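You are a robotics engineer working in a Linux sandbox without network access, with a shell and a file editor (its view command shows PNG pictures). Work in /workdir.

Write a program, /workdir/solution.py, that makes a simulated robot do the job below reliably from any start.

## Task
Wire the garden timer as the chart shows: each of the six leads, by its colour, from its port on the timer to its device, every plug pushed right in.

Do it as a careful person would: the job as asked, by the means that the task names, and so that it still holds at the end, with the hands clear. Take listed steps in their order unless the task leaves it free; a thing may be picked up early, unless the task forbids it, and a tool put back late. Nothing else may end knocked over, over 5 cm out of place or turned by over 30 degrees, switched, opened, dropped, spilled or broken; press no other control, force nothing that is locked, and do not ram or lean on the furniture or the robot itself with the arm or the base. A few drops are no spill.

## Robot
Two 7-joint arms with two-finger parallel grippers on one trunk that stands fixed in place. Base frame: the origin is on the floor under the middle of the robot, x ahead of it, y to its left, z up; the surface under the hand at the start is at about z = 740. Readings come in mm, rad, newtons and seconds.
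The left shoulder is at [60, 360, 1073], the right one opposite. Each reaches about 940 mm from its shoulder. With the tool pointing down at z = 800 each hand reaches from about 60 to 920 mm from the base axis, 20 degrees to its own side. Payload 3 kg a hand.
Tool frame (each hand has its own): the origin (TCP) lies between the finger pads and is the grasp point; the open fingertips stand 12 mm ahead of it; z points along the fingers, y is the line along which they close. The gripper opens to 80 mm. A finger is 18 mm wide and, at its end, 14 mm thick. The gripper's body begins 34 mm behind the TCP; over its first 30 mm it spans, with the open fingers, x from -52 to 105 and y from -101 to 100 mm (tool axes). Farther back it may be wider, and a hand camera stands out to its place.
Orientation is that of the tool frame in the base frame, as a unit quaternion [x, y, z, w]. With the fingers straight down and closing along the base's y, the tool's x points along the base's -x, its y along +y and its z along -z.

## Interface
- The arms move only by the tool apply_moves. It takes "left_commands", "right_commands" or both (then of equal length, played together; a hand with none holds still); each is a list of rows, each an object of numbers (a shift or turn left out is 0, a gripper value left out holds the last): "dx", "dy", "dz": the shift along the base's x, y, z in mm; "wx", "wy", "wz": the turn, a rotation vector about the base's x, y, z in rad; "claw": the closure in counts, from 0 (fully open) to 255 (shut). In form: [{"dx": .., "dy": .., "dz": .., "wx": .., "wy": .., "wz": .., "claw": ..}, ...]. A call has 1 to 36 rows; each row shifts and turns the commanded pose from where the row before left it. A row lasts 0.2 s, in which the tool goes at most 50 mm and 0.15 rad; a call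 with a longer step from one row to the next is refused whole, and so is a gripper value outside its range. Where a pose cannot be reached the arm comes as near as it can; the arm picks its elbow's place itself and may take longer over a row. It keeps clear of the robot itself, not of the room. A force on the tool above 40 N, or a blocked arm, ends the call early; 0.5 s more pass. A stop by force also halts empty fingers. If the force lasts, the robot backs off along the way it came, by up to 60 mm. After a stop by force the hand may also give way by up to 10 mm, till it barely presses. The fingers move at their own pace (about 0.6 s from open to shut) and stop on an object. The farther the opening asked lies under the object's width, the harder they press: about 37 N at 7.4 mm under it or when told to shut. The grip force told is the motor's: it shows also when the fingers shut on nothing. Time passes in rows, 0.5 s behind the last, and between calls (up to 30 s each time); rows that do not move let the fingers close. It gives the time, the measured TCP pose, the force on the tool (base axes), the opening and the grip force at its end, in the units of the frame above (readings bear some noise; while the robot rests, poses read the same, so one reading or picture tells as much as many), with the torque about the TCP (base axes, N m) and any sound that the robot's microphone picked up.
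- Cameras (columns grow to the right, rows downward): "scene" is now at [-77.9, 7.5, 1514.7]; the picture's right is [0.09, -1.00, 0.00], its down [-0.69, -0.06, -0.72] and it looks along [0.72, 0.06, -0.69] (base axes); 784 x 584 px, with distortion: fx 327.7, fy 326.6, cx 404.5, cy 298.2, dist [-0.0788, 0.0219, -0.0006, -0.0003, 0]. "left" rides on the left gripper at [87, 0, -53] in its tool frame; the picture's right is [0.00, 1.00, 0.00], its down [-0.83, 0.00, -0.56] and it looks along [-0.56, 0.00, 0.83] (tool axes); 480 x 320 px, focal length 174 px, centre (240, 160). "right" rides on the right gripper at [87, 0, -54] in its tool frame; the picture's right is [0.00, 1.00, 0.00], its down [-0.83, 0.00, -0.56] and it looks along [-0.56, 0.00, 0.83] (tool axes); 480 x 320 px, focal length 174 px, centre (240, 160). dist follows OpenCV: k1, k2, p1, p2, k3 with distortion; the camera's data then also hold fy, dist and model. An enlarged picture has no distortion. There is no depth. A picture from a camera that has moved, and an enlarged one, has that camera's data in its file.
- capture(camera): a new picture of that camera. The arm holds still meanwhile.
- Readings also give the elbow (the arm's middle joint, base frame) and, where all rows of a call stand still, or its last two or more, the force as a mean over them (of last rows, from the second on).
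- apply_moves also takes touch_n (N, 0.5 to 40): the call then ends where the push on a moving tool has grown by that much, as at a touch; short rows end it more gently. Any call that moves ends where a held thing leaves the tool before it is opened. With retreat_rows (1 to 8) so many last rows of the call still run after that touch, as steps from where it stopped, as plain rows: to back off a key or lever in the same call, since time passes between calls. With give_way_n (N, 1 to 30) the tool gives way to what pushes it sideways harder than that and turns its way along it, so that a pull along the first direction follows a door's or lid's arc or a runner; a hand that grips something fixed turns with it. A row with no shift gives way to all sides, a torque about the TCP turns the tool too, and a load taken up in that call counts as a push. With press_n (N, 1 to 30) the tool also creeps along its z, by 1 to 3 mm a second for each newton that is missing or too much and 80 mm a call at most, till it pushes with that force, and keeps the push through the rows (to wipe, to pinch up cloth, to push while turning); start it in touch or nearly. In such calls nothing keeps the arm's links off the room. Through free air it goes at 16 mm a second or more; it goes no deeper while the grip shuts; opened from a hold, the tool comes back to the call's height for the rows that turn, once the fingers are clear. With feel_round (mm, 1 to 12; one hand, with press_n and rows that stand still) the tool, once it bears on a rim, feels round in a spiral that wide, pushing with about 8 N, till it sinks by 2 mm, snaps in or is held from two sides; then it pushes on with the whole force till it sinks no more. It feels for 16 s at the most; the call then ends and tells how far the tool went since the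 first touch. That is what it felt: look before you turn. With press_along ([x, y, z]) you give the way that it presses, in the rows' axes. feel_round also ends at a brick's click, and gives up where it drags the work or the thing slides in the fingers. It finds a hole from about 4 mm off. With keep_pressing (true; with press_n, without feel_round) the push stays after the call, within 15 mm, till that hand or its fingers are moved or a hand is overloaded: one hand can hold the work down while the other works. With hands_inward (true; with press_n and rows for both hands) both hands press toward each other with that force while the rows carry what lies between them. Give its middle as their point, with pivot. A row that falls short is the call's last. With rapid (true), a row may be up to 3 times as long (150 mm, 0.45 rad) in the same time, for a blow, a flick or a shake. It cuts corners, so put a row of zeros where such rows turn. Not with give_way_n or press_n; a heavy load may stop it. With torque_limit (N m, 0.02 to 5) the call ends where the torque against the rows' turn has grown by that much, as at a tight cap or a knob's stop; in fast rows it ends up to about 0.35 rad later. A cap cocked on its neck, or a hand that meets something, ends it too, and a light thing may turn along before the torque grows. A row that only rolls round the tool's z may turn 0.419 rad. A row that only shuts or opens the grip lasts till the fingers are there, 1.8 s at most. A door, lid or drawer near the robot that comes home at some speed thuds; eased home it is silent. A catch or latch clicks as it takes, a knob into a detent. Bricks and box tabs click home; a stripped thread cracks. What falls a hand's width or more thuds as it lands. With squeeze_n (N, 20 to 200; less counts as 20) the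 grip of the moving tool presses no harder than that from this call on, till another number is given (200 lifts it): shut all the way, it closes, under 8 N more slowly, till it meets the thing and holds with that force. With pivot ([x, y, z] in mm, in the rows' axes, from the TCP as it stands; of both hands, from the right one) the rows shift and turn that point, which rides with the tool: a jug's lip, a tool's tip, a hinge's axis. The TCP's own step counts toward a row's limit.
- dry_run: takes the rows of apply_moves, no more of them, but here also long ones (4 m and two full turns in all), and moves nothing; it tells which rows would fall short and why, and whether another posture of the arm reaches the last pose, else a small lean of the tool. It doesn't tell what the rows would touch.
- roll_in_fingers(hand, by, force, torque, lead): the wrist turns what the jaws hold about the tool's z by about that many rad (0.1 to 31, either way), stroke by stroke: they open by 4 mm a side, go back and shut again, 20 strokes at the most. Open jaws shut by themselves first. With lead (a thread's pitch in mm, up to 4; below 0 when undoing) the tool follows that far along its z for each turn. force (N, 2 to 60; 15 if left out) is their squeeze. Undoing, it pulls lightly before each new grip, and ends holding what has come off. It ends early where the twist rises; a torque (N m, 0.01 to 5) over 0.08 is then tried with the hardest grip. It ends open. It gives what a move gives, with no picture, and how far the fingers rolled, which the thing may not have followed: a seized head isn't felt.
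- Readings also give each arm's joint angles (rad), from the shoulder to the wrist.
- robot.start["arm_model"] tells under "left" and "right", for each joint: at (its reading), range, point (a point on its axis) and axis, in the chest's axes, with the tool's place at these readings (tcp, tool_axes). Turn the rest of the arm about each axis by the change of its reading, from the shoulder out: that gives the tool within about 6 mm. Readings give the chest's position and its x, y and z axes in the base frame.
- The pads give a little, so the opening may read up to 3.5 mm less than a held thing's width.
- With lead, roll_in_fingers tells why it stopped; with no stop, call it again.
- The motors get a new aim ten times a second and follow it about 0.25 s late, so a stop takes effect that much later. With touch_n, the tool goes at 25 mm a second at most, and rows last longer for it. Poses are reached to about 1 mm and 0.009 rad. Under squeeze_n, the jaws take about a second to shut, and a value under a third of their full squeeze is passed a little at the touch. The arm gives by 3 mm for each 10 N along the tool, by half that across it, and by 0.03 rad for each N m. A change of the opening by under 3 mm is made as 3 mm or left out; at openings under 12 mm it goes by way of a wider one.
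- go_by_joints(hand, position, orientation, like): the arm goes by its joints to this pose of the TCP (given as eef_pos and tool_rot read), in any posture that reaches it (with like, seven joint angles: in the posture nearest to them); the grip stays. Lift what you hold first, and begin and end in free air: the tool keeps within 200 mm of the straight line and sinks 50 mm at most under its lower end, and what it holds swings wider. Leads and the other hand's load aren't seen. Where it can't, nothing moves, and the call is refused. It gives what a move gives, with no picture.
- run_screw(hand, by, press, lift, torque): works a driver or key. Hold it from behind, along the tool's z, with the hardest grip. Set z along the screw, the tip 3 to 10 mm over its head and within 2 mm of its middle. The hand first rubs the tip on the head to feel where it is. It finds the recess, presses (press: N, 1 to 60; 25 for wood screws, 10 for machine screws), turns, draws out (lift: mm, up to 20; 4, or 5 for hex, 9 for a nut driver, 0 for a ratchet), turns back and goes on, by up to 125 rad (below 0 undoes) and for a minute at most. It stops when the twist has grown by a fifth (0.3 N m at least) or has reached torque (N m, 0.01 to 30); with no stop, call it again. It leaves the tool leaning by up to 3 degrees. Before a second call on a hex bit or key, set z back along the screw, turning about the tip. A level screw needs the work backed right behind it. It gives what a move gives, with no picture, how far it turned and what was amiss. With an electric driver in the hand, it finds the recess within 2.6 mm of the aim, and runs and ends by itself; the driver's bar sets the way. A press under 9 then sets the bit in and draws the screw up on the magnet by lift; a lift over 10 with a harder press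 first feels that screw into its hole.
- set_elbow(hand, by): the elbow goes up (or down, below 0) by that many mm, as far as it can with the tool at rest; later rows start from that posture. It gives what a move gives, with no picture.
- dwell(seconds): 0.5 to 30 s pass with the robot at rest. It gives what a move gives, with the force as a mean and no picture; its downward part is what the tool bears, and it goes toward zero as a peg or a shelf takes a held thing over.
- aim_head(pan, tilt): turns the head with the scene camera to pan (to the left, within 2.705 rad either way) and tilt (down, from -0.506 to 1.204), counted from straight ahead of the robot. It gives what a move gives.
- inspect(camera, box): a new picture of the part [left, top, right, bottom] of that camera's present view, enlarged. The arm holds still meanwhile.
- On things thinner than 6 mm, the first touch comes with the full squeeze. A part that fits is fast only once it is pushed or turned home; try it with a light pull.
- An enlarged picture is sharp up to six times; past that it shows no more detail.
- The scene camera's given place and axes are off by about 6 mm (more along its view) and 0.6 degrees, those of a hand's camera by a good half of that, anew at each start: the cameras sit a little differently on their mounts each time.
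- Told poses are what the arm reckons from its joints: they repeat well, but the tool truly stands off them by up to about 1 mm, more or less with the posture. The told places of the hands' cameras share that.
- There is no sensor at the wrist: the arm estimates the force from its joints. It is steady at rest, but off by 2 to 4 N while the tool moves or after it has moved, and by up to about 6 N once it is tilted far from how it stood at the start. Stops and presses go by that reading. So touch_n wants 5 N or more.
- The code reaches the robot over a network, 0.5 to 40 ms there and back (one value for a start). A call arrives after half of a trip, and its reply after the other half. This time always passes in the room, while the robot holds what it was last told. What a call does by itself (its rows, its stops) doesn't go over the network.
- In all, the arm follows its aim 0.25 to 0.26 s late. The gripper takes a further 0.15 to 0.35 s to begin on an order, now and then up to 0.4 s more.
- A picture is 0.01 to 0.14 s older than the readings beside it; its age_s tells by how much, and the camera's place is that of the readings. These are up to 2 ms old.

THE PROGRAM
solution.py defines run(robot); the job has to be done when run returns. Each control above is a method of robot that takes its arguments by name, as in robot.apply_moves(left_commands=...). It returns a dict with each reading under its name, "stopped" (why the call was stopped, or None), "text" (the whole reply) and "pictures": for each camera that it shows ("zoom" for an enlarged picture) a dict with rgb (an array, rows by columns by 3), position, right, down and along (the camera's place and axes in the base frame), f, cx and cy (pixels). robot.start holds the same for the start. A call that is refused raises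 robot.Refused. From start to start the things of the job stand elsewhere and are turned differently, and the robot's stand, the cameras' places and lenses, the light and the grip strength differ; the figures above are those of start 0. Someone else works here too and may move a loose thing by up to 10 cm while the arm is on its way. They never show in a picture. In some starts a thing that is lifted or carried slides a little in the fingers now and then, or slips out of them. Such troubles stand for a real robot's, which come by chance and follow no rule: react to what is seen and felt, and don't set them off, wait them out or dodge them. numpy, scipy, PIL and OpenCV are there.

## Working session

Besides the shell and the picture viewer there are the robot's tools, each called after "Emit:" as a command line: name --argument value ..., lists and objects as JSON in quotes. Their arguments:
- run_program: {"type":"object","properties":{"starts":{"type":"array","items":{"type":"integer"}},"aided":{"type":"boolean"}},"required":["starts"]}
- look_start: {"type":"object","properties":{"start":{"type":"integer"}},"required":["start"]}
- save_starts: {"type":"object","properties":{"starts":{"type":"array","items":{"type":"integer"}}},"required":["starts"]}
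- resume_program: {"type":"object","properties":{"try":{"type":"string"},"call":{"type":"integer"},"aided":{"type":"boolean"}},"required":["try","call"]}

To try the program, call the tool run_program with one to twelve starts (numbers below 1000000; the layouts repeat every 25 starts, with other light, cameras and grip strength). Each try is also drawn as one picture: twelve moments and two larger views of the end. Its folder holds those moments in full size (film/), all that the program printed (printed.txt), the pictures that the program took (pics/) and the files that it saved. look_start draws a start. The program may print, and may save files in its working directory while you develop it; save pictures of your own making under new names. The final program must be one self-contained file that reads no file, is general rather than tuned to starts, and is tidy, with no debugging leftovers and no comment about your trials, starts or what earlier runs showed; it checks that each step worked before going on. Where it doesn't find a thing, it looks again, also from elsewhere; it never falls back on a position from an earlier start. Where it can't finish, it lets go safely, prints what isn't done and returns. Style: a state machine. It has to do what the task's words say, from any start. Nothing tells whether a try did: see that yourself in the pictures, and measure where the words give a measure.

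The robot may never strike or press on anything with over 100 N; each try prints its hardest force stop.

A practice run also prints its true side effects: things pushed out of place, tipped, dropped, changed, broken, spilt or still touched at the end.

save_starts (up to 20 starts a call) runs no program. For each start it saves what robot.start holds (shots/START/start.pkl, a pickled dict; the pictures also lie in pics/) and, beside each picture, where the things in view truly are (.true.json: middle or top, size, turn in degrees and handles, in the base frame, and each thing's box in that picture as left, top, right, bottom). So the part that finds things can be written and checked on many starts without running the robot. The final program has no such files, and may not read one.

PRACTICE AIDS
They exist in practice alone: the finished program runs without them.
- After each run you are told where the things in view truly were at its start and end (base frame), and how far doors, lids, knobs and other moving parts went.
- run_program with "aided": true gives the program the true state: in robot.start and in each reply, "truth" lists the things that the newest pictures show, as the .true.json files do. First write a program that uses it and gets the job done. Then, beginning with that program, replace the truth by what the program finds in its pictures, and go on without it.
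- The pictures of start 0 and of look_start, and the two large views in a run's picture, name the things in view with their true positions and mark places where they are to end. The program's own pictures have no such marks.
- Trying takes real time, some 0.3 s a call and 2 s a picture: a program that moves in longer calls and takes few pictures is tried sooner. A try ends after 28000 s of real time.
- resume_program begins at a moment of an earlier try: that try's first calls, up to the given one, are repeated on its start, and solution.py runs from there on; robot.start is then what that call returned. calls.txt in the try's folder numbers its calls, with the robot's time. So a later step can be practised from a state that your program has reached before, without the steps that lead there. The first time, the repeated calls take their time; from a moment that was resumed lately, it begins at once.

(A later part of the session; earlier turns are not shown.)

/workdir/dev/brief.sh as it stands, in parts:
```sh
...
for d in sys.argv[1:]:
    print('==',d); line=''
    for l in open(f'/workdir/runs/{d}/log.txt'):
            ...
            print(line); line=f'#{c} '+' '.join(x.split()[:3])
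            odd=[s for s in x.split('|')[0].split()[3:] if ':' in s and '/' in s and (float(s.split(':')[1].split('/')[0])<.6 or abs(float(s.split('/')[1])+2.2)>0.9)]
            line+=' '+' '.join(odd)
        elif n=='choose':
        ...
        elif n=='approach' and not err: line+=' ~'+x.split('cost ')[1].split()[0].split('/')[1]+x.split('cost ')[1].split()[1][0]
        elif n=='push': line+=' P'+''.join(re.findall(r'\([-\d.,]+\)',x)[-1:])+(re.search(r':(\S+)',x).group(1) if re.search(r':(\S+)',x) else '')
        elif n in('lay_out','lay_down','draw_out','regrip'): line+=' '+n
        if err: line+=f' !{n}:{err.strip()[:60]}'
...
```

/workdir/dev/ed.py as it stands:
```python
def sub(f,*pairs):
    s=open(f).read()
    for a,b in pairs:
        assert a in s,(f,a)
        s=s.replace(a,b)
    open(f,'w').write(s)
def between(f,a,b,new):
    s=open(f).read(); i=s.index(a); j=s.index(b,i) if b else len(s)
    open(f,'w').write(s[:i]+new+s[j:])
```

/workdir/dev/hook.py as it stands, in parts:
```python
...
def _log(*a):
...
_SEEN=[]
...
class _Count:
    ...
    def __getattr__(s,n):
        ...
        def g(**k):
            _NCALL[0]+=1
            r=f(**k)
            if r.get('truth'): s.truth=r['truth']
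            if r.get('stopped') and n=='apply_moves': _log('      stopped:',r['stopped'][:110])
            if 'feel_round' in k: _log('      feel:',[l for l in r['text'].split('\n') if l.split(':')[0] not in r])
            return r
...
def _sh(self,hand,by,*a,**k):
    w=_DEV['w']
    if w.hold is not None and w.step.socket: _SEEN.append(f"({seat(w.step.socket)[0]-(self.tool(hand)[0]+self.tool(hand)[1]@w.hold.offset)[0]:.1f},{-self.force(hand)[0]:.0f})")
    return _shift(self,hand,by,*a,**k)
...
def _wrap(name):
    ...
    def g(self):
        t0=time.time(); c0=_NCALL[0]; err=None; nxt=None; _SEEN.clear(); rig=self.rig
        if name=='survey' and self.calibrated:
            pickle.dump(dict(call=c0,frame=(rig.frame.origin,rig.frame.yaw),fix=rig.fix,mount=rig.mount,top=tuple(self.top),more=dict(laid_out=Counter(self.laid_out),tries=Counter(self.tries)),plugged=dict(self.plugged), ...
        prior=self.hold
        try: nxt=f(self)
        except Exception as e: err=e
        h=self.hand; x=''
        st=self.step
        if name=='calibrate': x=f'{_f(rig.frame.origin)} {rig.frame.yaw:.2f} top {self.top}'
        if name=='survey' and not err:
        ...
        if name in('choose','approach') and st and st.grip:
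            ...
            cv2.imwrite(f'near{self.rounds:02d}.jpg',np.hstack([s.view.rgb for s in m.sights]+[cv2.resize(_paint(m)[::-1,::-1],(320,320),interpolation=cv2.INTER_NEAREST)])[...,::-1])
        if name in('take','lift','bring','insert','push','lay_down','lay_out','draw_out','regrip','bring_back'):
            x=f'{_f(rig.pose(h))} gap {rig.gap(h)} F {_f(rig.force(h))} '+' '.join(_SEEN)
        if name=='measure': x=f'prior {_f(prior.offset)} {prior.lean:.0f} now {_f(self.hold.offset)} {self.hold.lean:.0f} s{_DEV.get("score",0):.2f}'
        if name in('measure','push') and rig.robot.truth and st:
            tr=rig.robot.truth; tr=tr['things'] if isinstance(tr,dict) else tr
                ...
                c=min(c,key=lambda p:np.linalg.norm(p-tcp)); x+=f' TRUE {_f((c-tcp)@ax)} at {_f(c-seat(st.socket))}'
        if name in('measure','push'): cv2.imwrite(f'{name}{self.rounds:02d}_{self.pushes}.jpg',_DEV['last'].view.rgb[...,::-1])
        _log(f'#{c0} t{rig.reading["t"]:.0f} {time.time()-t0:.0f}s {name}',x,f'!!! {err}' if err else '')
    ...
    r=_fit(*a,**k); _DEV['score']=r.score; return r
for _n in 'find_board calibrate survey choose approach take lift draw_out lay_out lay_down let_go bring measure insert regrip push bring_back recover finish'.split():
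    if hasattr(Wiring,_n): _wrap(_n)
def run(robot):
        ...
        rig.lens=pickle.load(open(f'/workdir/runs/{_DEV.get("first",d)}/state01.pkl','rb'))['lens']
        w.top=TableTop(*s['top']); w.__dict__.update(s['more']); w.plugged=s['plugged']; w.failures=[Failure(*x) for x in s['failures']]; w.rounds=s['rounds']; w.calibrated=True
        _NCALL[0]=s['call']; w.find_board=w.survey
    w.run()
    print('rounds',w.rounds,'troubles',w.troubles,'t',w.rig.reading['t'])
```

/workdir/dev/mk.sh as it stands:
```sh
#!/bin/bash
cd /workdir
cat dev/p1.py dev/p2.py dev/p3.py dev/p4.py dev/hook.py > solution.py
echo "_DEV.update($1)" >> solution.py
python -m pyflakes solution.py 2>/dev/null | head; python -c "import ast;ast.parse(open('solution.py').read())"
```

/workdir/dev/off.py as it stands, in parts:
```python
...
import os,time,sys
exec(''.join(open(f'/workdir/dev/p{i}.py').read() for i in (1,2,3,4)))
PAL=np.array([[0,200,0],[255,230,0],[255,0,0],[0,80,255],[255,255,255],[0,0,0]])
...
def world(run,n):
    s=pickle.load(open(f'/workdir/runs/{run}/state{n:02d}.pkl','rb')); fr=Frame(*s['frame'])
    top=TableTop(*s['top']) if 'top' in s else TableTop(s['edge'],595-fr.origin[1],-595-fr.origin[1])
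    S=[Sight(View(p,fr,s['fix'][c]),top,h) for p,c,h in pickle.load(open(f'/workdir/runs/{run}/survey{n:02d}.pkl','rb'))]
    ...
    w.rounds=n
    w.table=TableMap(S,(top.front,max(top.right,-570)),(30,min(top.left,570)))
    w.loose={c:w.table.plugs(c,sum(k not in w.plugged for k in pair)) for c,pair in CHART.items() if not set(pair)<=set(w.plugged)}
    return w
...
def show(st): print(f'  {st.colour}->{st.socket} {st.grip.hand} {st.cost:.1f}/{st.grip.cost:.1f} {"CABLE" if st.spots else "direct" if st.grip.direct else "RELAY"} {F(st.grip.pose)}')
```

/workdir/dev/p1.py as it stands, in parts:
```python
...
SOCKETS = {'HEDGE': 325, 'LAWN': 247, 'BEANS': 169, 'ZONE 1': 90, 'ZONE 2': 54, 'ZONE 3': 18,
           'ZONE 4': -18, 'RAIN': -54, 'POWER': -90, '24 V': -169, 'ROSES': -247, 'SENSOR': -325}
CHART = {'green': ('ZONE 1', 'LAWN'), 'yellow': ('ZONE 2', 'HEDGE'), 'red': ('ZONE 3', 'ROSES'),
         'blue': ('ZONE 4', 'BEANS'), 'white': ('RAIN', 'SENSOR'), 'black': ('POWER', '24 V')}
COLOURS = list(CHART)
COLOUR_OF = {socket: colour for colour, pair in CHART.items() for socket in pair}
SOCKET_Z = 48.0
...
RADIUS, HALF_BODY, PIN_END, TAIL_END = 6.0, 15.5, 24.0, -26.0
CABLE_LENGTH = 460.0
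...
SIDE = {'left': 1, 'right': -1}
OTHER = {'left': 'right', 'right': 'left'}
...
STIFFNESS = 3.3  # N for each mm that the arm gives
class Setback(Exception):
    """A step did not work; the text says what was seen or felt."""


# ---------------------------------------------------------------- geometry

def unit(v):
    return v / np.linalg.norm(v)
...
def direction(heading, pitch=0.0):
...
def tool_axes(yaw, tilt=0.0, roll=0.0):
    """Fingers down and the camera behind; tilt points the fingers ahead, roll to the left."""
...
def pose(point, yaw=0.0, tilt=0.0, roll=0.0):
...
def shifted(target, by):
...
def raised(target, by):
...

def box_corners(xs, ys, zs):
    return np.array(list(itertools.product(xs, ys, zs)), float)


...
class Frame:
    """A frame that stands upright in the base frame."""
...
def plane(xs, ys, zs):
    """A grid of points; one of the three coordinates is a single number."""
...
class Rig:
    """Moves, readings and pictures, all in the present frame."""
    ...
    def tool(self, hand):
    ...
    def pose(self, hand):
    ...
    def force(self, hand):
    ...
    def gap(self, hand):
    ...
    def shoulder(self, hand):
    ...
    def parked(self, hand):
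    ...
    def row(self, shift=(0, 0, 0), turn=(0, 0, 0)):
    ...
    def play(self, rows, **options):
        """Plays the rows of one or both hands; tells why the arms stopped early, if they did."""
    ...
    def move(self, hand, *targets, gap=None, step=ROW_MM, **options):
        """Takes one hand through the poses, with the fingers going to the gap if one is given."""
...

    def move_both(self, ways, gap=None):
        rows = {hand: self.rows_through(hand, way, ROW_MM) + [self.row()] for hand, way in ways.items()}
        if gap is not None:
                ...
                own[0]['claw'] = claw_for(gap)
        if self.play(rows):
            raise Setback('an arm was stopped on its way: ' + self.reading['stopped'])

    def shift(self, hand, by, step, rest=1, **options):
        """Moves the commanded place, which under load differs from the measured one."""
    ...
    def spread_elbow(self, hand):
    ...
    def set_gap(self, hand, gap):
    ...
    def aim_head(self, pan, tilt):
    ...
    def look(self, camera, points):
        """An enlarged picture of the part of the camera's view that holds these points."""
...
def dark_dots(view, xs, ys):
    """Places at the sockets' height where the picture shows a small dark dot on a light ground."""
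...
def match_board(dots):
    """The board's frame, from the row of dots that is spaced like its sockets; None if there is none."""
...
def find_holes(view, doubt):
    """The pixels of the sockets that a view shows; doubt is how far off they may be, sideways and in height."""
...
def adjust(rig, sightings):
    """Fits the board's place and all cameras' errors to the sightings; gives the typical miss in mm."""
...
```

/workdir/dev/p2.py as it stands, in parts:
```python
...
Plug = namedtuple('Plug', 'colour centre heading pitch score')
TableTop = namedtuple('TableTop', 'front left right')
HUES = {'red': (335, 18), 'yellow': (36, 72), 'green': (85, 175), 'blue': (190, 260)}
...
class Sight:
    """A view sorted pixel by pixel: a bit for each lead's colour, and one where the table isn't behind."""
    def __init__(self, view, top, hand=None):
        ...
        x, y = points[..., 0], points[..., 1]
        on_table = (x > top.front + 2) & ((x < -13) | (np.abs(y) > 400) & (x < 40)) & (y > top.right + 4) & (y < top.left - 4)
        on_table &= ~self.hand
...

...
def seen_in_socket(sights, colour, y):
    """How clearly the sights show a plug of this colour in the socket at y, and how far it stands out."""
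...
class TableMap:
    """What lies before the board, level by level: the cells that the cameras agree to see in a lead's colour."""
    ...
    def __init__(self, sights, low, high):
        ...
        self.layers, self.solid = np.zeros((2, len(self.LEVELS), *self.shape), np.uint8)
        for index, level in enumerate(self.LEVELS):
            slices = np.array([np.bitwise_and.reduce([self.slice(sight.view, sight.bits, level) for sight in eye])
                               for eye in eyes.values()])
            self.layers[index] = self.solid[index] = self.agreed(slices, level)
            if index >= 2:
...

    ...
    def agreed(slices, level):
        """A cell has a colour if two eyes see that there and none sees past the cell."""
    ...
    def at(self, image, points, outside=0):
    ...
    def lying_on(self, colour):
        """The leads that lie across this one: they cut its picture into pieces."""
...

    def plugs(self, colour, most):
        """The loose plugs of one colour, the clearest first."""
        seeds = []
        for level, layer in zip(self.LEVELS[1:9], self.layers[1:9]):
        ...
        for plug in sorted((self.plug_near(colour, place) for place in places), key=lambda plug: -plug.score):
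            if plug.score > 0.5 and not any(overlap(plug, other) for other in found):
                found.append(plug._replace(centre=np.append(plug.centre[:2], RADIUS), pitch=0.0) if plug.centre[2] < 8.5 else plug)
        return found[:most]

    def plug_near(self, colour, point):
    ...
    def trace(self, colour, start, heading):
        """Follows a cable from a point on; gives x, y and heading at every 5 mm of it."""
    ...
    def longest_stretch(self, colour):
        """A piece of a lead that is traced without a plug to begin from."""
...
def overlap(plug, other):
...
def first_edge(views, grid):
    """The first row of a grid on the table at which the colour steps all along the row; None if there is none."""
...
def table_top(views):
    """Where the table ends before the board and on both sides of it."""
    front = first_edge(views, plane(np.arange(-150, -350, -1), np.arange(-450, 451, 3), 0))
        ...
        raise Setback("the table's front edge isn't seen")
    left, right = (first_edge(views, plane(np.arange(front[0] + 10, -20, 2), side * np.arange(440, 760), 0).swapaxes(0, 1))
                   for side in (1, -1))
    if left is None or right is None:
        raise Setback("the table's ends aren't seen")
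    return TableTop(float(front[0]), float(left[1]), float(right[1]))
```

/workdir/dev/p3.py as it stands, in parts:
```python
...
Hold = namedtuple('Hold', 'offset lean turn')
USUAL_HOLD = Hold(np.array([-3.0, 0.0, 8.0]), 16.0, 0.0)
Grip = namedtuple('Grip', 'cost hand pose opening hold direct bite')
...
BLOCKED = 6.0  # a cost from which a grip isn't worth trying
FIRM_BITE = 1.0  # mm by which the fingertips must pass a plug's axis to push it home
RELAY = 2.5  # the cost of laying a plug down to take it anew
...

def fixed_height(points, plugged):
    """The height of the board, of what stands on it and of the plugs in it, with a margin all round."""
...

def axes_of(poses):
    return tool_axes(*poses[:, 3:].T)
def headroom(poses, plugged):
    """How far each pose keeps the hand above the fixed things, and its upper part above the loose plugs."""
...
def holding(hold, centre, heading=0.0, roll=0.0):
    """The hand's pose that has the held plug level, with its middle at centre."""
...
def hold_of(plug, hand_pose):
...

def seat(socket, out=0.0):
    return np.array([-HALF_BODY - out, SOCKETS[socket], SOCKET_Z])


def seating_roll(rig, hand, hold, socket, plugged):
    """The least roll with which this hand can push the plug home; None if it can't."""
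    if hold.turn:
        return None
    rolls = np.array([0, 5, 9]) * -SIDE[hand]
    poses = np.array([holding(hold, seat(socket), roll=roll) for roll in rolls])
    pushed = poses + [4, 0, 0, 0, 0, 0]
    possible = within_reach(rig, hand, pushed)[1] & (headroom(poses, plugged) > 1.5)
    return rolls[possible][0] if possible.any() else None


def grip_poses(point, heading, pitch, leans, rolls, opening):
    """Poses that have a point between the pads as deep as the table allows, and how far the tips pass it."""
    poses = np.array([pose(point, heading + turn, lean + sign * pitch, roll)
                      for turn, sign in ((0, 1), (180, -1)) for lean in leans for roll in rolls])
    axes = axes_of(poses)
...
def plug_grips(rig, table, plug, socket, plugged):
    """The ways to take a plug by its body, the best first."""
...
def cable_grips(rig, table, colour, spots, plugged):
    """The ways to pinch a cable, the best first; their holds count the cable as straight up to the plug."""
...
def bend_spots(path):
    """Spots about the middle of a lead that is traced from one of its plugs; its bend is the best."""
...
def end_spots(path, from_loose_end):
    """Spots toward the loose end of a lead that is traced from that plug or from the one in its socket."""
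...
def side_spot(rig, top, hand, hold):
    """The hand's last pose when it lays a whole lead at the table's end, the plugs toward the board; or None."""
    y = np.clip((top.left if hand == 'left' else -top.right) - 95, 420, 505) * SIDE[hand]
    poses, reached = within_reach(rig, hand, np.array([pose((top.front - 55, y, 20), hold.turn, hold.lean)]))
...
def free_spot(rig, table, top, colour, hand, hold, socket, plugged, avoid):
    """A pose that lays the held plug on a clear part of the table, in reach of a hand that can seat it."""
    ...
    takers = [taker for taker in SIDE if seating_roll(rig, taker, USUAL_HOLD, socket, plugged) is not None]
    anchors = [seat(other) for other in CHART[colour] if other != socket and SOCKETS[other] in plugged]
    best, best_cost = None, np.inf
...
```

```bash
cd /workdir/dev; mkdir -p old2; cp p?.py hook.py old2/; python - <<'E'
from ed import *
# ---------------- p1
sub('p1.py',
("""    def move_both(self, ways, gap=None):
""","""    def move_both(self, ways, gap=None, **options):
"""),
("""        if self.play(rows):
            raise Setback('an arm was stopped on its way: ' + self.reading['stopped'])
""","""        if self.play(rows, **options):
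            raise Stuck('an arm was held up on its way')
"""),
('''    """A step did not work; the text says what was seen or felt."""
''','''    """A step did not work; the text says what was seen or felt."""


class Stuck(Setback):
    """An empty hand was stopped by a force."""
'''),
("""def box_corners(xs, ys, zs):""","""def seat(socket, out=0.0):
    \"\"\"The middle of a plug that stands so far out of its socket.\"\"\"
    return np.array([-HALF_BODY - out, SOCKETS[socket], SOCKET_Z])


def fixed_height(points, plugged):
    \"\"\"The height of the board, of what stands on it and of the plugs in it, with a margin all round.\"\"\"
    x, y = points[..., 0], points[..., 1]
    devices = np.where(x > 56, 114, np.interp(x, (28, 56), (63, 88)))
    timer = np.where(x > 50, 78, 63)
    height = np.where(x > -3, np.where(np.abs(y) < 125, timer, devices), np.where(x > -12, 12, -1.0))
    height = np.minimum(height, np.where(np.abs(y) < 364, np.inf, np.where(np.abs(y) < 380, 16, -1.0)))
    for socket in plugged:
        over_plug = (x > -45) & (np.abs(y - SOCKETS[socket]) < 8.5)
        height = np.maximum(height, np.where(over_plug, SOCKET_Z + RADIUS + 1, -1.0))
    return height


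def box_corners(xs, ys, zs):"""))
# ---------------- p2
sub('p2.py',
("""        for index, level in enumerate(self.LEVELS):
            slices""","""        board = fixed_height(self.low + np.moveaxis(np.indices(self.shape), 0, -1), ())
        for index, level in enumerate(self.LEVELS):
            slices"""),
("self.solid[index] = self.agreed(slices, level)","self.solid[index] = self.agreed(slices, level) * (board < level)"),
("""    def plugs(self, colour, most):
        \"\"\"The loose plugs of one colour, the clearest first.\"\"\"
""","""    def plugs(self, colour, plugged):
        \"\"\"The plugs of one colour that aren't in a socket, the clearest first.\"\"\"
        seats = [seat(socket) for socket in CHART[colour] if socket in plugged]
"""),
("""            if plug.score > 0.5 and not any(overlap(plug, other) for other in found):
                found.append(plug._replace(centre=np.append(plug.centre[:2], RADIUS), pitch=0.0) if plug.centre[2] < 8.5 else plug)
        return found[:most]
""","""            seated = any(np.linalg.norm(plug.centre - place) < 22 for place in seats)
            if plug.score > 0.5 and not seated and not any(overlap(plug, other) for other in found):
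                flat = plug._replace(centre=np.append(plug.centre[:2], RADIUS), pitch=0.0)
                found.append(flat if plug.centre[2] < 8.5 else plug)
        return found[:2 - len(seats)]
"""),
("""    left, right = (first_edge(views, plane(np.arange(front[0] + 10, -20, 2), side * np.arange(440, 760), 0).swapaxes(0, 1))
                   for side in (1, -1))
    if left is None or right is None:
        raise Setback("the table's ends aren't seen")
    return TableTop(float(front[0]), float(left[1]), float(right[1]))
""","""    xs = np.arange(front[0] + 10, -20, 2)
    ends = [first_edge(views, plane(xs, side * np.arange(520, 760), 0).swapaxes(0, 1)) for side in (1, -1)]
    widths = [abs(end[1]) for end in ends if end is not None]
    if not widths:
        raise Setback("the table's ends aren't seen")
    return TableTop(float(front[0]), float(min(widths)))
"""),
("TableTop = namedtuple('TableTop', 'front left right')","TableTop = namedtuple('TableTop', 'front half_width')"),
("(y > top.right + 4) & (y < top.left - 4)","(np.abs(y) < top.half_width - 4)"),
("Where the table ends before the board and on both sides of it.","Where the table ends before the board, and at the nearer of its sides."))
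# ---------------- p3
between('p3.py','def fixed_height','def axes_of','')
between('p3.py','def seat(','def seating_roll','''def at_tail(socket, lean, roll):
    """The hand's pose that has the pads just behind the body of a plug in its socket."""
    return holding(Hold(np.array([0.0, 0.0, 5.0]), lean, 0.0), seat(socket, 4 + HALF_BODY + 10), roll=roll)


''')
sub('p3.py',
("(top.left if hand == 'left' else -top.right) - 95","top.half_width - 95"),
("if other != socket and SOCKETS[other] in plugged]","if other in plugged]"))
E
cat > p4.py <<'E'


# ---------------------------------------------------------------- the job

# A step: the plug to move, if it is seen; its socket, or None to lay out the whole lead; and the cable's spots
# if that is to be pinched instead of the plug.
Step = namedtuple('Step', 'cost colour plug socket grip spots')
Failure = namedtuple('Failure', 'colour place by_cable')
# Where the hands look from: x in the board's frame and y from the robot's middle; the first is the usual place.
LOOKOUTS = ((-75.0, 310.0), (-140.0, 190.0), (-140.0, 430.0), (-30.0, 240.0))
LOOKOUT_Z = 280.0
CARRY_X, CARRY_Z = -100.0, 72.0
ENTER_N, HOME_N, SNAG_N = 21.0, 30.0, 11.0
MAX_ROUNDS = 90


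class Wiring:
    """The job as a state machine: each state is a method that returns the next one."""

    def __init__(self, robot):
        self.rig = Rig(robot)
        self.head_aims = [(0.0, 0.75), (0.3, 0.65), (-0.3, 0.65), (0.0, 0.55)]
        self.shots, self.top, self.table = [], None, None
        self.plugged = {}  # socket: how far its plug is seen to stand out
        self.pressed = {}  # socket: how far it was seen to stand out right after it was pressed home
        self.loose, self.failures = {}, []
        self.laid_out, self.tries = Counter(), Counter()
        self.step, self.hand, self.hold, self.left_from = None, None, None, None
        self.wary, self.face = False, 0.0
        self.rounds = self.pushes = self.setbacks = self.blind_rounds = 0

    def run(self):
        state = self.find_board
        while state:
            try:
                state = state()
            except (Setback, self.rig.robot.Refused) as why:
                print(f'{state.__name__}: {why}')
                self.setbacks += 1
                state = self.slip_free if isinstance(why, Stuck) and self.left_from is not None else self.recover
                if self.setbacks > MAX_ROUNDS:
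                    state = self.give_up if self.setbacks == MAX_ROUNDS + 1 else None
        undone = [f'{COLOUR_OF[socket]} to {socket}' for socket in SOCKETS if not self.is_home(socket)]
        print('Not done: ' + ', '.join(undone) if undone else 'All twelve plugs are seen right in.')

    def is_home(self, socket):
        return self.plugged.get(socket, np.inf) < min(self.pressed.get(socket, -np.inf) + 0.8, 2.0)

    def sight(self, camera, points):
        view = self.rig.look(camera, points)
        return Sight(view, self.top, (*self.rig.tool(camera), self.rig.gap(camera)) if camera in SIDE else None)

    # ------------------------------------------------------------ looking

    def find_board(self):
        """Finds the row of sockets with the head's camera."""
        rig = self.rig
        rig.frame = Frame()
        rig.move_both({hand: [rig.parked(hand)] for hand in SIDE})
        dots, self.shots = [], []
        for y in (-330, 0, 330):
            view = rig.look('scene', box_corners((650, 950), (y - 230, y + 230), (SOCKET_Z,)))
            dots.append(dark_dots(view, np.arange(620.0, 980.0), np.arange(y - 200.0, y + 200.0)))
            self.shots.append(('scene', view.picture))
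        frame = match_board(np.vstack(dots))
        if frame is None:
            raise Setback("the sockets aren't seen")
        rig.frame = frame
        return self.calibrate

    def calibrate(self):
        """Looks at the sockets with both hands, to place the board and to correct all three cameras."""
        rig = self.rig
        for yaw, tilt, distance, z in ((0, 15, 170, 200), (30, 20, 110, 110), (0, 35, 130, 120),
                                       (-30, 20, 110, 110), (0, 0, 75, 130)):
            rig.move_both({hand: [pose([0, 200 * side, z] - distance * direction(yaw), yaw, tilt)]
                           for hand, side in SIDE.items()})
            for (hand, side), span in itertools.product(SIDE.items(), ((0, 190), (150, 345))):
                self.shots.append((hand, rig.look(hand, box_corners((0,), np.multiply(span, side), (25, 70))).picture))
        for doubt in ((14, 26), (10, 10), (4, 4)):
            sightings = [(camera, picture, find_holes(rig.view(camera, picture), doubt)) for camera, picture in self.shots]
            if min(sum(len(found) for own, _, found in sightings if own == camera) for camera in rig.fix) < 6:
                raise Setback('a camera sees too few sockets')
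            miss = adjust(rig, [sighting for sighting in sightings if sighting[2]])
        if miss > 0.5:
            raise Setback(f'the cameras disagree by {miss:.1f} mm')
        self.go_to_lookouts()
        parts = [('scene', -510), ('scene', 0), ('scene', 510), ('left', 510), ('right', -510)]
        self.top = table_top([rig.look(camera, box_corners((-350, -20), (y - 260, y + 260), (0,))) for camera, y in parts])
        return self.survey

    def go_to_lookouts(self, number=0):
        rig, ways = self.rig, {}
        x, y = LOOKOUTS[number % len(LOOKOUTS)]
        for hand, side in SIDE.items():
            here = rig.pose(hand)
            ways[hand] = [raised(here, max(0, 130 - here[2])), pose((x, side * y - rig.frame.origin[1], LOOKOUT_Z), 0, -8)]
        rig.move_both(ways, gap=80, **({'touch_n': SNAG_N} if self.wary else {}))
        self.wary, self.left_from = False, None
        for hand in SIDE:
            rig.spread_elbow(hand)

    def survey(self):
        """Maps the table with all three cameras: which plugs are in, and where the others lie."""
        self.rounds += 1
        self.go_to_lookouts()
        self.check_sockets()
        if self.blind_rounds:
            self.go_to_lookouts(self.blind_rounds)
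        depth, width = (self.top.front - 10, 30), min(self.top.half_width, 590)
        sights = [self.sight('scene', box_corners(depth, (y - 200, y + 200), (0,))) for y in (-385, 0, 385)]
        for hand, side in SIDE.items():
            for span in ((-250, 60), (-10, 300), (250, 590)):
                sights.append(self.sight(hand, box_corners(depth, np.multiply(span, side), (0,))))
        self.table = TableMap(sights, (self.top.front, -width), (30, width))
        self.loose = {colour: self.table.plugs(colour, self.plugged) for colour in COLOURS if self.empty_sockets(colour)}
        return self.choose

    def empty_sockets(self, colour):
        return [socket for socket in CHART[colour] if socket not in self.plugged]

    def check_sockets(self):
        """Notes for each socket with a plug in it how far that still stands out."""
        rig, names = self.rig, list(SOCKETS)
        for group in (names[:2], names[2:4], names[4:8], names[8:10], names[10:]):
            group = [socket for socket in group if socket in self.plugged]
            if not group:
                continue
            hand = min(SIDE, key=lambda own: abs(rig.pose(own)[1] - SOCKETS[group[0]]))
            span = SOCKETS[group[0]] + 25, SOCKETS[group[-1]] - 25
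            sight = self.sight(hand, box_corners((-80, 10), span, (SOCKET_Z,)))
            empty = [names[index] for index, _ in find_holes(sight.view, (2, 2))]
            for socket in group:
                score, out = seen_in_socket([sight], COLOUR_OF[socket], SOCKETS[socket])
                if socket in empty or (score < 0.4 and not self.is_home(socket)):
                    print(f'No plug is seen in {socket}.')
                    del self.plugged[socket]
                    self.pressed.pop(socket, None)
                elif score >= 0.4:
                    self.plugged[socket] = out
                    if self.pressed.get(socket) == np.inf:
                        self.pressed[socket] = out

    # ------------------------------------------------------------ deciding

    def choose(self):
        """Picks the plug to move next, and how."""
        if all(map(self.is_home, SOCKETS)) or self.rounds > MAX_ROUNDS:
            return self.finish
        self.pushes = 0
        for socket in sorted(self.plugged, key=lambda name: self.tries[name]):
            if not self.is_home(socket) and (not self.loose or self.plugged[socket] > 2.0 and self.tries[socket] < 3):
                return self.plan_second_push(socket)
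        covers = {colour: self.table.lying_on(colour) for colour in self.loose}
        for colour in sorted(self.loose, key=lambda own: self.turn_of(own, covers[own])):
            empty = self.empty_sockets(colour)
            steps = self.first_steps(colour, covers[colour]) if len(empty) == 2 else self.last_steps(colour, empty[0])
            if steps:
                self.step = min(steps, key=lambda step: step.cost)
                self.hand, self.blind_rounds = self.step.grip.hand, 0
                self.tries[colour] += 1
                return self.approach
        self.blind_rounds += 1
        raise Setback('no plug or cable can be gripped')

    def turn_of(self, colour, cover):
        """A lead that is begun is finished, unless it keeps failing. Else the topmost goes first, and of equals
        the one nearest to the board or to the table's edge, where it would be hard to get at later."""
        begun = self.laid_out[colour] or len(self.empty_sockets(colour)) == 1
        under = sum(votes // 2 for other, votes in cover.items() if other in self.loose)
        xs = np.nonzero(self.table.cells(colour))[0] + self.table.low[0]
        off_middle = abs(np.median(xs) - (self.top.front - 30) / 2) if len(xs) else 0
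        return self.tries[colour] // 8, not begun, under, -off_middle

    def path_from(self, colour, centre, heading):
        return self.table.trace(colour, centre + TAIL_END * direction(heading), heading + 180)

    def first_steps(self, colour, cover):
        """A lead that lies free is taken by a plug; any other is drawn out by its bend and laid at the side."""
        plugs, fetched = self.loose[colour], self.laid_out[colour]
        ways = [[found for socket in CHART[colour] for found in
                 self.with_best_grip(Step(self.detour(plug, socket), colour, plug, socket, None, None), self.table, SIDE)]
                for plug in plugs]
        hardest = max(min((step.grip.cost for step in own), default=9) for own in ways) if len(plugs) == 2 else 9
        covered = max(cover.values(), default=0) > min(fetched, 1)
        hindrance = 10 if covered else 0 if fetched else 3 * np.clip(hardest - 4, 0, 3)
        steps = [step._replace(cost=step.cost + hindrance) for own in ways for step in own]
        paths = [self.path_from(colour, plug.centre, plug.heading) for plug in plugs]
        spots = [spot for path in paths for spot in bend_spots(path)] or bend_spots(self.table.longest_stretch(colour))
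        return steps + self.with_best_grip(Step(5 + 5 * fetched, colour, None, None, None, spots), self.table, SIDE)

    def last_steps(self, colour, socket):
        """The second plug is taken by its body, or else fetched by its cable."""
        steps = []
        for plug in self.loose[colour]:
            step = Step(0.0, colour, plug, socket, None, None)
            spots = end_spots(self.path_from(colour, plug.centre, plug.heading), True)
            steps += self.with_best_grip(step, self.table, SIDE)
            steps += self.with_best_grip(step._replace(cost=BLOCKED, spots=spots), self.table, SIDE)
        spots = end_spots(self.path_from(colour, seat(partner(socket)), 0.0), False)
        return steps + self.with_best_grip(Step(BLOCKED + RELAY, colour, None, socket, None, spots), self.table, SIDE)

    def detour(self, plug, socket):
        """The cost of the way to a socket. The lead is to get no twist, and its other plug is to be dragged little."""
        y, other_y = SOCKETS[socket], SOCKETS[partner(socket)]
        cost = abs(y - plug.centre[1]) / 600
        for twin in self.loose[plug.colour]:
            if twin is not plug:
                on_the_left = np.cross(direction(plug.heading) + direction(twin.heading), plug.centre - twin.centre)[2] > 0
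                cost += on_the_left != (y > other_y)
                cost += 4 * (abs(y - twin.centre[1]) > max(abs(other_y - twin.centre[1]), 420))
        return cost

    def with_best_grip(self, step, table, hands):
        """The step with its best grip, in a list; the list is empty if there is none."""
        by_cable = step.spots is not None
        if by_cable:
            grips = cable_grips(self.rig, table, step.colour, step.spots, self.plugged)
        else:
            grips = plug_grips(self.rig, table, step.plug, step.socket, self.plugged)
        failed = [failure.place for failure in self.failures if (failure.colour, failure.by_cable) == (step.colour, by_cable)]
        steps = [step._replace(grip=grip, cost=step.cost + grip.cost
                               + 4 * sum(np.linalg.norm(grip.pose[:2] - place[:2]) < 18 for place in failed))
                 for grip in grips if grip.hand in hands]
        for found in sorted(steps, key=lambda step: step.cost):
            if step.socket or side_spot(self.rig, self.top, found.grip.hand, found.grip.hold) is not None:
                return [found]
        return []

    def plan_second_push(self, socket):
        self.tries[socket] += 1
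        others = set(self.plugged) - {socket}
        for hand in sorted(SIDE, key=lambda own: np.linalg.norm(self.rig.shoulder(own) - seat(socket))):
            roll = seating_roll(self.rig, hand, USUAL_HOLD, socket, others)
            if roll is not None:
                target = shifted(at_tail(socket, USUAL_HOLD.lean, roll), (-np.clip(self.plugged[socket], 0, 6), 0, 0))
                grip = Grip(0.0, hand, target, 18, USUAL_HOLD, True, 0.0)
                self.hand, self.step = hand, Step(0.0, COLOUR_OF[socket], None, socket, grip, None)
                return self.reach_tail
        raise Setback(f'no hand reaches {socket}')

    # ------------------------------------------------------------ taking a plug

    def approach(self):
        """Looks at the place from three sides on the way down, and plans the grip anew on what that shows."""
        rig, hand, step = self.rig, self.hand, self.step
        target = step.grip.pose
        place = (target[:3] if step.spots else step.plug.centre) * [1, 1, 0]
        aside = 55 * SIDE[hand] * direction(target[3] + 90)
        stops = [pose(place + aside + [0, 0, 160], target[3], 6), pose(place - aside + [0, 0, 150], target[3], 6),
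                 pose(backed_off(target, 85)[:3], *target[3:5])]
        sights = []
        for stop in stops:
            rig.move_both({hand: [stop], OTHER[hand]: [rig.parked(OTHER[hand])]}, gap=step.grip.opening)
            sights.append(self.sight(hand, place + box_corners((-55, 55), (-55, 55), (0, 15))))
        near = TableMap(sights, place[:2] - 65, place[:2] + 65)
        if step.spots:
            step = step._replace(spots=self.spots_again(near, place))
        else:
            plug = near.plug_near(step.colour, step.plug.centre)
            if plug.score < 0.55 or np.linalg.norm(plug.centre - step.plug.centre) > 12:
                raise Setback(f"the {step.colour} plug isn't seen where it was")
            step = step._replace(plug=plug)
        again = [found for found in self.with_best_grip(step, near, [hand]) if abs(found.grip.pose[3] - target[3]) < 100]
        if not again or again[0].grip.cost > max(BLOCKED + RELAY, step.grip.cost + 2):
            raise Setback(f'the fingers have no room at the {step.colour} lead')
        self.step = again[0]
        return self.take

    def spots_again(self, near, place):
        """The cable's spots around a place, as the nearer map shows them."""
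        spots, cells = [], near.cells(self.step.colour)
        for spot in self.step.spots:
            line = spot.point + np.arange(-7.0, 7.1)[:, None] * direction(spot.heading + 90)[:2]
            hits = near.at(cells, line) > 0
            if hits.any() and np.linalg.norm(spot.point - place[:2]) < 35:
                spots.append(spot._replace(point=line[hits].mean(axis=0)))
        if not spots:
            raise Setback(f"the {self.step.colour} cable isn't seen where it was")
        return spots

    def take(self):
        """Lowers the open fingers till they touch, and shuts them."""
        rig, hand, step = self.rig, self.hand, self.step
        target = step.grip.pose
        rig.move(hand, backed_off(target, 70), gap=step.grip.opening)
        rig.move(hand, backed_off(target, 45), step=12)
        if rig.miss(hand, backed_off(target, 45)) > 4:
            raise Setback(f"the {hand} hand doesn't reach the {step.colour} lead")
        rig.move(hand, backed_off(target, 10), step=5, touch_n=8)
        rig.move(hand, backed_off(target, -2.5), step=2.5, touch_n=6)
        short = (rig.pose(hand) - target) @ (backed_off(target, 1) - target)
        if short > 5:
            raise Setback(f'the fingers met something beside the {step.colour} lead')
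        if step.grip.bite - short < FIRM_BITE - 0.5:
            self.step = step._replace(grip=step.grip._replace(direct=False))
        self.hold = step.grip.hold if step.spots else hold_of(step.plug, rig.pose(hand))
        rig.set_gap(hand, 0)
        self.check_grip()
        if not step.spots:
            return self.lift
        self.wary = step.socket is not None
        return self.haul_in if step.socket and np.linalg.norm(self.hold.offset) > 170 else self.draw_out

    def check_grip(self):
        gap, (least, most) = self.rig.gap(self.hand), (0.8, 6.0) if self.step.spots else (7.5, 11.6)
        if not least < gap < most:
            self.hold = None
            raise Setback(f'the fingers stand {gap:.1f} mm apart on the {self.step.colour} lead')

    def carry(self, *targets, limit=SNAG_N):
        stopped = self.rig.move(self.hand, *targets, step=5, touch_n=limit)
        self.check_grip()
        if stopped:
            raise Setback(f'the {self.step.colour} lead was held up')

    def arc_to(self, target):
        """A long way with a lead's first plug goes high, so that its cable isn't dragged over the table."""
        here = self.rig.pose(self.hand)
        rise = np.clip(np.linalg.norm(target[:2] - here[:2]) / 2 - 100, 0, 120) * (partner(self.step.socket) not in self.plugged)
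        return raised(0.6 * here + 0.4 * target, rise), target

    def lift(self):
        """Draws the plug up and back, away from the board."""
        plug, here = self.step.plug, self.rig.pose(self.hand)
        back = -8 * direction(plug.heading) * (abs(plug.heading) < 100)
        above = [min(plug.centre[0] + back[0], CARRY_X), plug.centre[1] + back[1], CARRY_Z]
        self.carry(shifted(backed_off(here, 22), back), holding(self.hold, above, here[3] - self.hold.turn))
        return self.bring if self.step.grip.direct else self.lay_down

    def draw_out(self):
        """Pulls the pinched cable away from its plugs, out from under what lies on it."""
        here, whole, top = self.rig.pose(self.hand), self.step.socket is None, self.top
        end = shifted(here, -direction(here[3] - self.hold.turn) * (130 if whole else 50))
        end[:2] = np.clip(end[:2], (top.front + 50, 45 - top.half_width), (CARRY_X - 20, top.half_width - 45))
        self.carry(raised(here, 10), raised(end, 90 if whole else 45))
        return self.lay_out

    def haul_in(self):
        """Lifts the cable over the socket that holds it, which draws a far or hanging plug in before the board."""
        here, length, y = self.rig.pose(self.hand), np.linalg.norm(self.hold.offset), SOCKETS[partner(self.step.socket)]
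        height = min(length, SOCKET_Z + CABLE_LENGTH - length)
        aside = y + 110 * np.sign(SOCKETS[self.step.socket] - y)
        self.carry(raised(here, 10), pose((-50, y, height), *here[3:]), pose((-125, aside, 100), *here[3:]))
        return self.let_go

    def lay_out(self):
        """Lifts the cable till its plugs hang free, and lays it down straight, the plugs first."""
        hand, step, hold = self.hand, self.step, self.hold
        target = self.clear_spot() if step.socket else side_spot(self.rig, self.top, hand, hold)
        length, here = np.linalg.norm(hold.offset), self.rig.pose(hand)
        reach, hang = min(length, CABLE_LENGTH / 2 - TAIL_END) * direction(target[3] - hold.turn), 1.1 * length + 25
        way = [raised(shifted(target, ahead * reach), up * hang) for ahead, up in ((1, 1), (0.9, 0.75), (0.45, 0.46), (0, 0.02))]
        self.carry(raised((3 * here + way[0]) / 4, 0.6 * (way[0][2] - here[2])), *way)
        self.laid_out[step.colour] += step.socket is None
        return self.let_go

    def clear_spot(self):
        step = self.step
        avoid = [failure.place for failure in self.failures if failure.colour == step.colour]
        avoid += [plug.centre for plug in self.loose.get(step.colour, ())]
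        target = free_spot(self.rig, self.table, self.top, step.colour, self.hand, self.hold, step.socket, self.plugged, avoid)
        if target is None:
            raise Setback(f'there is no clear spot for the {step.colour} plug')
        return target

    def lay_down(self):
        """Lays the plug on a clear spot, to take it anew from there."""
        target = self.clear_spot()
        self.carry(*self.arc_to(raised(target, 60)))
        self.rig.move(self.hand, raised(target, 1), step=4, touch_n=7)
        return self.let_go

    def let_go(self):
        rig, hand = self.rig, self.hand
        rig.set_gap(hand, 20)
        self.step, self.hold, self.left_from = None, None, rig.pose(hand)
        rig.move(hand, backed_off(self.left_from, 45), step=10)
        return self.survey

    # ------------------------------------------------------------ plugging in

    def bring(self):
        """Carries the plug to before its socket."""
        self.carry(*self.arc_to(holding(self.hold, [CARRY_X, SOCKETS[self.step.socket], CARRY_Z - 6])))
        self.face = PIN_END - HALF_BODY
        return self.aim

    def aim(self):
        """Sets the pin before the hole; after a miss it feels for the hole."""
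        rig, hand, socket = self.rig, self.hand, self.step.socket
        roll = seating_roll(rig, hand, self.hold, socket, self.plugged)
        if roll is None:
            return self.lay_down
        before = holding(self.hold, seat(socket, self.face + 4), roll=roll)
        if not self.pushes:
            self.carry(shifted(before, (-14, 0, 18)), shifted(before, (-6, 0, 0)))
        rig.move(hand, before, step=3)
        if self.pushes:
            along = [float(part) for part in rig.frame.axes[:, 0]]
            rig.play({hand: [rig.row()] * 10}, press_n=20, press_along=along, feel_round=4 if self.pushes == 1 else 7)
        return self.insert

    def press(self, force, last_x):
        """Pushes toward the board up to this force, and eases off; gives how far the hand got, and its push."""
        rig, hand = self.rig, self.hand
        for _ in range(8):
            x, push = rig.pose(hand)[0], -rig.force(hand)[0]
            if push > force or x > last_x:
                break
            rig.shift(hand, [np.clip((force + 3 - push) / STIFFNESS, 1, 7), 0, 0], step=2, rest=2)
        rig.shift(hand, rig.force(hand) * [0.85, 0.4, 0.4] / STIFFNESS, step=3, rest=1)
        return x, push

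    def insert(self):
        """Pushes the pin into the hole, and feels and sees whether it went in."""
        rig, hand, socket = self.rig, self.hand, self.step.socket
        self.pushes += 1
        home_x = holding(self.hold, seat(socket))[0]
        x, push = self.press(ENTER_N, home_x + 5)
        self.check_grip()
        out = home_x - x
        sight = self.sight(hand, seat(socket) + box_corners((-45, 25), (-25, 25), (0,)))
        score, seen_out = seen_in_socket([sight], self.step.colour, SOCKETS[socket])
        felt_in = push > 12 and out < self.face - 3.5
        if seen_out < (7 if felt_in else 2.5) if score > 0.7 else felt_in:
            rig.set_gap(hand, 18)
            self.hold = None
            rig.move(hand, at_tail(socket, *rig.pose(hand)[4:]), step=8)
            return self.press_home
        self.face = out
        self.carry(shifted(rig.pose(hand), (-12 if out > 0 else out - 22, 0, 0)), limit=HOME_N + 5)
        if out > 0 and self.pushes < 3:
            return self.aim
        print(f"The {self.step.colour} plug doesn't go into {socket}; it is taken anew.")
        self.note_failure()
        self.carry(holding(self.hold, [CARRY_X, SOCKETS[socket], CARRY_Z - 6]))
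        return self.lay_down

    def reach_tail(self):
        """Lowers the fingers behind a plug that stands out of its socket."""
        rig, hand, grip = self.rig, self.hand, self.step.grip
        rig.move_both({hand: [backed_off(grip.pose, 70)], OTHER[hand]: [rig.parked(OTHER[hand])]}, gap=grip.opening)
        if rig.move(hand, grip.pose, step=4, touch_n=8):
            raise Setback(f'the fingers met something beside {self.step.socket}')
        return self.press_home

    def press_home(self):
        """Shuts the fingers behind the plug's body, where they can't slip, and pushes it right in."""
        rig, hand, socket = self.rig, self.hand, self.step.socket
        self.plugged[socket] = np.inf
        rig.set_gap(hand, 0)
        if not 3.5 < rig.gap(hand) < 11.6:
            raise Setback(f'the fingers stand {rig.gap(hand):.1f} mm apart behind {socket}')
        if self.press(HOME_N, at_tail(socket, *rig.pose(hand)[4:])[0] + 16)[1] < HOME_N - 6:
            raise Setback(f'the fingers slip on the plug in {socket}')
        self.pressed[socket], self.tries[self.step.colour] = np.inf, 0
        return self.let_go

    # ------------------------------------------------------------ setbacks and the end

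    def note_failure(self):
        self.failures.append(Failure(self.step.colour, self.step.grip.pose[:3], self.step.spots is not None))

    def recover(self):
        """Sets down what the hand holds, and goes back to looking."""
        if self.top is None:
            if not self.head_aims:
                return self.finish
            self.rig.aim_head(*self.head_aims.pop(0))
            return self.find_board
        if self.step is None:
            return self.survey
        self.note_failure()
        self.wary = True
        self.set_down()
        if self.pushes:
            self.plugged[self.step.socket] = np.inf
        return self.let_go

    def set_down(self):
        if self.hold is not None:
            rig, hand, self.hold = self.rig, self.hand, None
            rig.move(hand, shifted(rig.pose(hand), (min(0, CARRY_X - rig.pose(hand)[0]), 0, 0)), step=4, touch_n=7)
            way = [raised(rig.pose(hand), -drop) for drop in np.arange(0, max(1, rig.pose(hand)[2] - 16), 4)]
            clear = np.cumprod(headroom(np.array(way), self.plugged) > 2).sum()
            rig.move(hand, way[max(0, clear - 1)], step=4, touch_n=7)

    def slip_free(self):
        """A cable may have caught on the hand: goes back to where it let go, and leaves by another side."""
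        back = pose((min(self.left_from[0], CARRY_X), self.left_from[1], 75), *self.left_from[3:5])
        aside = shifted(back, 70 * direction(back[3] + 90 * self.setbacks))
        aside[0] = min(aside[0], CARRY_X + 20)
        for target in (back, aside, raised(aside, 120)):
            self.rig.move(self.hand, target, gap=20, step=5, touch_n=SNAG_N)
        self.wary = True
        return self.survey

    def give_up(self):
        if self.step is not None:
            self.set_down()
            self.let_go()
        return self.finish

    def finish(self):
        rig = self.rig
        rig.move_both({hand: [raised(rig.pose(hand), max(0, 130 - rig.pose(hand)[2])), rig.parked(hand)] for hand in SIDE})


def run(robot):
    Wiring(robot).run()
E
python - <<'E'
import os; os.chdir('/workdir/dev')
from ed import *
sub('p1.py',("""def seat(socket, out=0.0):""","""def backed_off(target, by):
    \"\"\"A pose farther up the way that the fingers come down: upright, but for their roll.\"\"\"
    return shifted(target, -by * tool_axes(target[3], 0, target[5])[:, 2])


def partner(socket):
    \"\"\"The socket at the other end of the same lead.\"\"\"
    first, second = CHART[COLOUR_OF[socket]]
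    return second if socket == first else first


def seat(socket, out=0.0):"""))
sub('hook.py',
("if name=='survey' and self.calibrated:","if name=='survey':"),
("tries=Counter(self.tries))","tries=Counter(self.tries),pressed=dict(self.pressed))"),
("in('take','lift','bring','insert','push','lay_down','lay_out','draw_out','regrip','bring_back')","in('take','lift','bring','insert','aim','press_home','lay_down','lay_out','draw_out','reach_tail','haul_in','slip_free')"),
("if name in('measure','push') and rig.robot.truth","if name in('insert',) and rig.robot.truth"),
("if name in('measure','push'): cv2","if name in('insert',): cv2"),
("'find_board calibrate survey choose approach take lift draw_out lay_out lay_down let_go bring measure insert regrip push bring_back recover finish'","'find_board calibrate survey choose approach take lift draw_out haul_in lay_out lay_down let_go bring aim insert reach_tail press_home slip_free recover finish'"),
("""    if w.hold is not None and w.step.socket: _SEEN""","""    if w.hold is None: _SEEN.append(f"({at_tail(w.step.socket,*self.pose(hand)[4:])[0]+5-self.pose(hand)[0]:.1f},{-self.force(hand)[0]:.0f})")
    else: _SEEN"""),
("; w.calibrated=True",""),("w.troubles","w.setbacks"),
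("_log('      stopped:',r['stopped'][:110])","_log('      stopped:',r['stopped'][:90]) if 'as much as' not in r['stopped'] else None"))
sub('off.py',("top=TableTop(*s['top']) if 'top' in s else TableTop(s['edge'],595-fr.origin[1],-595-fr.origin[1])","top=TableTop(*s['top'][:2])"),
("(top.front,max(top.right,-570)),(30,min(top.left,570))","(top.front,-590),(30,590)"),
("w.table.plugs(c,sum(k not in w.plugged for k in pair))","w.table.plugs(c,w.plugged)"))
sub('brief.sh',("elif n=='push': line+=' P'","elif n=='press_home': line+=' H'+''.join(re.findall(r'\\([-\\d.,]+\\)',x)[-1:])\n        elif n=='insert': line+=' P'"),
("'draw_out','regrip')","'haul_in','reach_tail','slip_free')"),
("""            odd=[s for s in x.split('|')[0].split()[3:] if ':' in s and '/' in s and (float(s.split(':')[1].split('/')[0])<.6 or abs(float(s.split('/')[1])+2.2)>0.9)]
""","""            odd=[]
            for s in x.split('|')[0].split()[3:]:
                if ':' in s and '/' in s:
                    k,v=s.split(':'); sc,o=map(float,v.split('/'))
                    if sc<.6 or k not in last or abs(o-last[k])>0.7: odd.append(k+':'+(f'{sc}/' if sc<.9 else '')+str(o)); last[k]=o
"""),("print('==',d); line=''","print('==',d); line=''; last={}"))
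E
cat > t9.py <<'E'
from off import *
for run,n in [a.split(':') for a in sys.argv[1:]]:
    w=world(run,int(n)); w.pressed={s:0 for s in w.plugged}; w.plugged={s:-1 for s in w.plugged}; w.blind_rounds=0; w.failures=[]; w.tries=Counter()
    print(run,n,' '.join(f'{c[:3]}({p.centre[0]:.0f},{p.centre[1]:.0f},{p.centre[2]:.0f})' for c in w.loose for p in w.loose[c]))
    print('  order',[(c,np.round(w.turn_of(c,w.table.lying_on(c))[2:]).tolist()) for c in sorted(w.loose,key=lambda c:w.turn_of(c,w.table.lying_on(c)))])
    w.choose(); show(w.step)
E
python t9.py 015_start4:2 015_start4:8 015_start4:10 015_start4:40 015_start0:42 015_start0:1 015_start2:1 015_start4:1 014_start1:1 013_start3:1; ./mk.sh "stop=45"
```

```text
015_start4 2 gre(-145,-22,6) gre(-111,-98,9) yel(-187,136,6) red(-53,106,6) red(-89,43,6) blu(-226,-41,6) blu(-192,-105,6) whi(-90,224,6) whi(-68,304,20) bla(-75,-39,6) bla(-47,-103,6)
  order [('yellow', [0.0, -46.0]), ('blue', [0.0, -78.0]), ('red', [0.0, -66.0]), ('green', [0.0, -34.0]), ('black', [1.0, -66.0]), ('white', [1.0, -46.0])]
  yellow->ZONE 2 left 0.7/0.7 direct [-187.3, 141.5, 14.0, -83.2, 16.0, 0.0]
015_start4 8 gre(-147,-331,6) red(-89,44,6) red(-52,106,6) whi(-90,225,6) whi(-68,304,20) bla(-46,-100,6) bla(-75,-38,6)
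  order [('green', [0.0, -28.0]), ('black', [0.0, -68.0]), ('red', [0.0, -66.0]), ('white', [0.0, -46.0])]
  green->LAWN right 3.2/3.2 RELAY [-147.7, -326.0, 14.0, -86.5, 16.0, 0.0]
015_start4 10 gre(-179,-57,21) red(-53,106,6) red(-89,43,6) whi(-91,225,9) whi(-68,304,20) bla(-46,-100,6) bla(-75,-39,6)
  order [('green', [0.0, -26.0]), ('black', [0.0, -68.0]), ('red', [0.0, -66.0]), ('white', [0.0, -46.0])]
  green->LAWN left 3.4/3.4 direct [-181.0, -54.8, 25.5, -44.2, 31.4, 0.0]
015_start4 40 red(-136,62,6)
  order [('red', [0.0, -2.0])]
  red->ROSES right 1.7/1.7 direct [-140.9, 60.0, 14.0, 22.4, 16.0, 0.0]
015_start0 42 red(-121,501,6) red(-169,503,6)
  order [('red', [0.0, -36.0]), ('green', [0.0, -18.0])]
  red->ZONE 3 left 2.7/0.9 direct [-126.2, 499.9, 14.0, 12.6, 16.0, 0.0]
015_start0 1 gre(-135,-127,6) gre(-99,-192,6) yel(-104,48,6) yel(-138,-16,6) red(-70,73,6) red(-37,138,6) blu(-171,-218,6) blu(-208,-156,6) whi(-170,78,6) whi(-181,6,6) bla(-56,-42,6) bla(-36,-106,6)
  order [('red', [0.0, -76.0]), ('blue', [0.0, -56.0]), ('white', [0.0, -52.0]), ('yellow', [0.0, -12.0]), ('black', [1.0, -70.0]), ('green', [1.0, -10.0])]
  red->None left 6.8/1.8 CABLE [-62.1, 343.2, 12.0, 6.6, 0.0, 0.0]
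015_start2 1 gre(-136,-63,6) gre(-122,-139,6) yel(-190,72,6) yel(-160,138,6) red(-52,117,6) red(-33,189,6) blu(-222,-89,6) blu(-202,-150,6) whi(-91,199,6) whi(-112,130,6) bla(-28,-109,6) bla(-62,-44,6)
  order [('red', [0.0, -86.0]), ('black', [0.0, -86.0]), ('yellow', [0.0, -46.0]), ('white', [0.0, -22.0]), ('blue', [1.0, -70.0]), ('green', [1.0, -4.0])]
  red->None left 6.8/1.8 CABLE [-90.3, 387.1, 12.0, -162.0, 0.0, 0.0]
015_start4 1 gre(-146,-22,6) gre(-111,-98,9) yel(-154,180,6) yel(-186,114,6) red(-89,43,6) red(-53,106,6) blu(-226,-41,6) blu(-192,-105,6) whi(-132,114,6) whi(-119,186,6) bla(-75,-39,6) bla(-47,-103,6)
  order [('blue', [0.0, -80.0]), ('red', [0.0, -62.0]), ('yellow', [0.0, -42.0]), ('green', [0.0, -34.0]), ('white', [0.0, -10.0]), ('black', [1.0, -68.0])]
  blue->ZONE 4 right 0.9/0.7 direct [-191.8, -110.5, 14.0, 90.9, 16.0, 0.0]
014_start1 1 gre(-130,-52,6) gre(-170,9,6) yel(-206,67,6) yel(-160,127,6) red(-55,128,6) red(-56,60,6) blu(-194,-78,6) blu(-158,-141,6) whi(-100,108,6) whi(-133,41,6) bla(-73,-87,6) bla(-75,-159,6)
  order [('green', [0.0, -22.0]), ('blue', [1.0, -50.0]), ('black', [1.0, -30.0]), ('red', [2.0, -50.0]), ('yellow', [2.0, -18.0]), ('white', [2.0, -14.0])]
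  green->ZONE 1 right 1.0/0.7 direct [-129.9, -57.8, 14.0, 94.5, 16.0, 0.0]Traceback (most recent call last):
  File "/workdir/dev/t9.py", line 3, in <module>
    w=world(run,int(n)); w.pressed={s:0 for s in w.plugged}; w.plugged={s:-1 for s in w.plugged}; w.blind_rounds=0; w.failures=[]; w.tries=Counter()
  File "/workdir/dev/off.py", line 15, in world
    top=TableTop(*s['top'][:2])
                  ~^^^^^^^
KeyError: 'top'
```

```bash
cd /workdir/dev; python - <<'E'
from ed import *
sub('p4.py',("""        rig.move(hand, backed_off(target, 10), step=5, touch_n=8)
""",""))
E
./mk.sh "stop=45"
```

```text
(no output)
```

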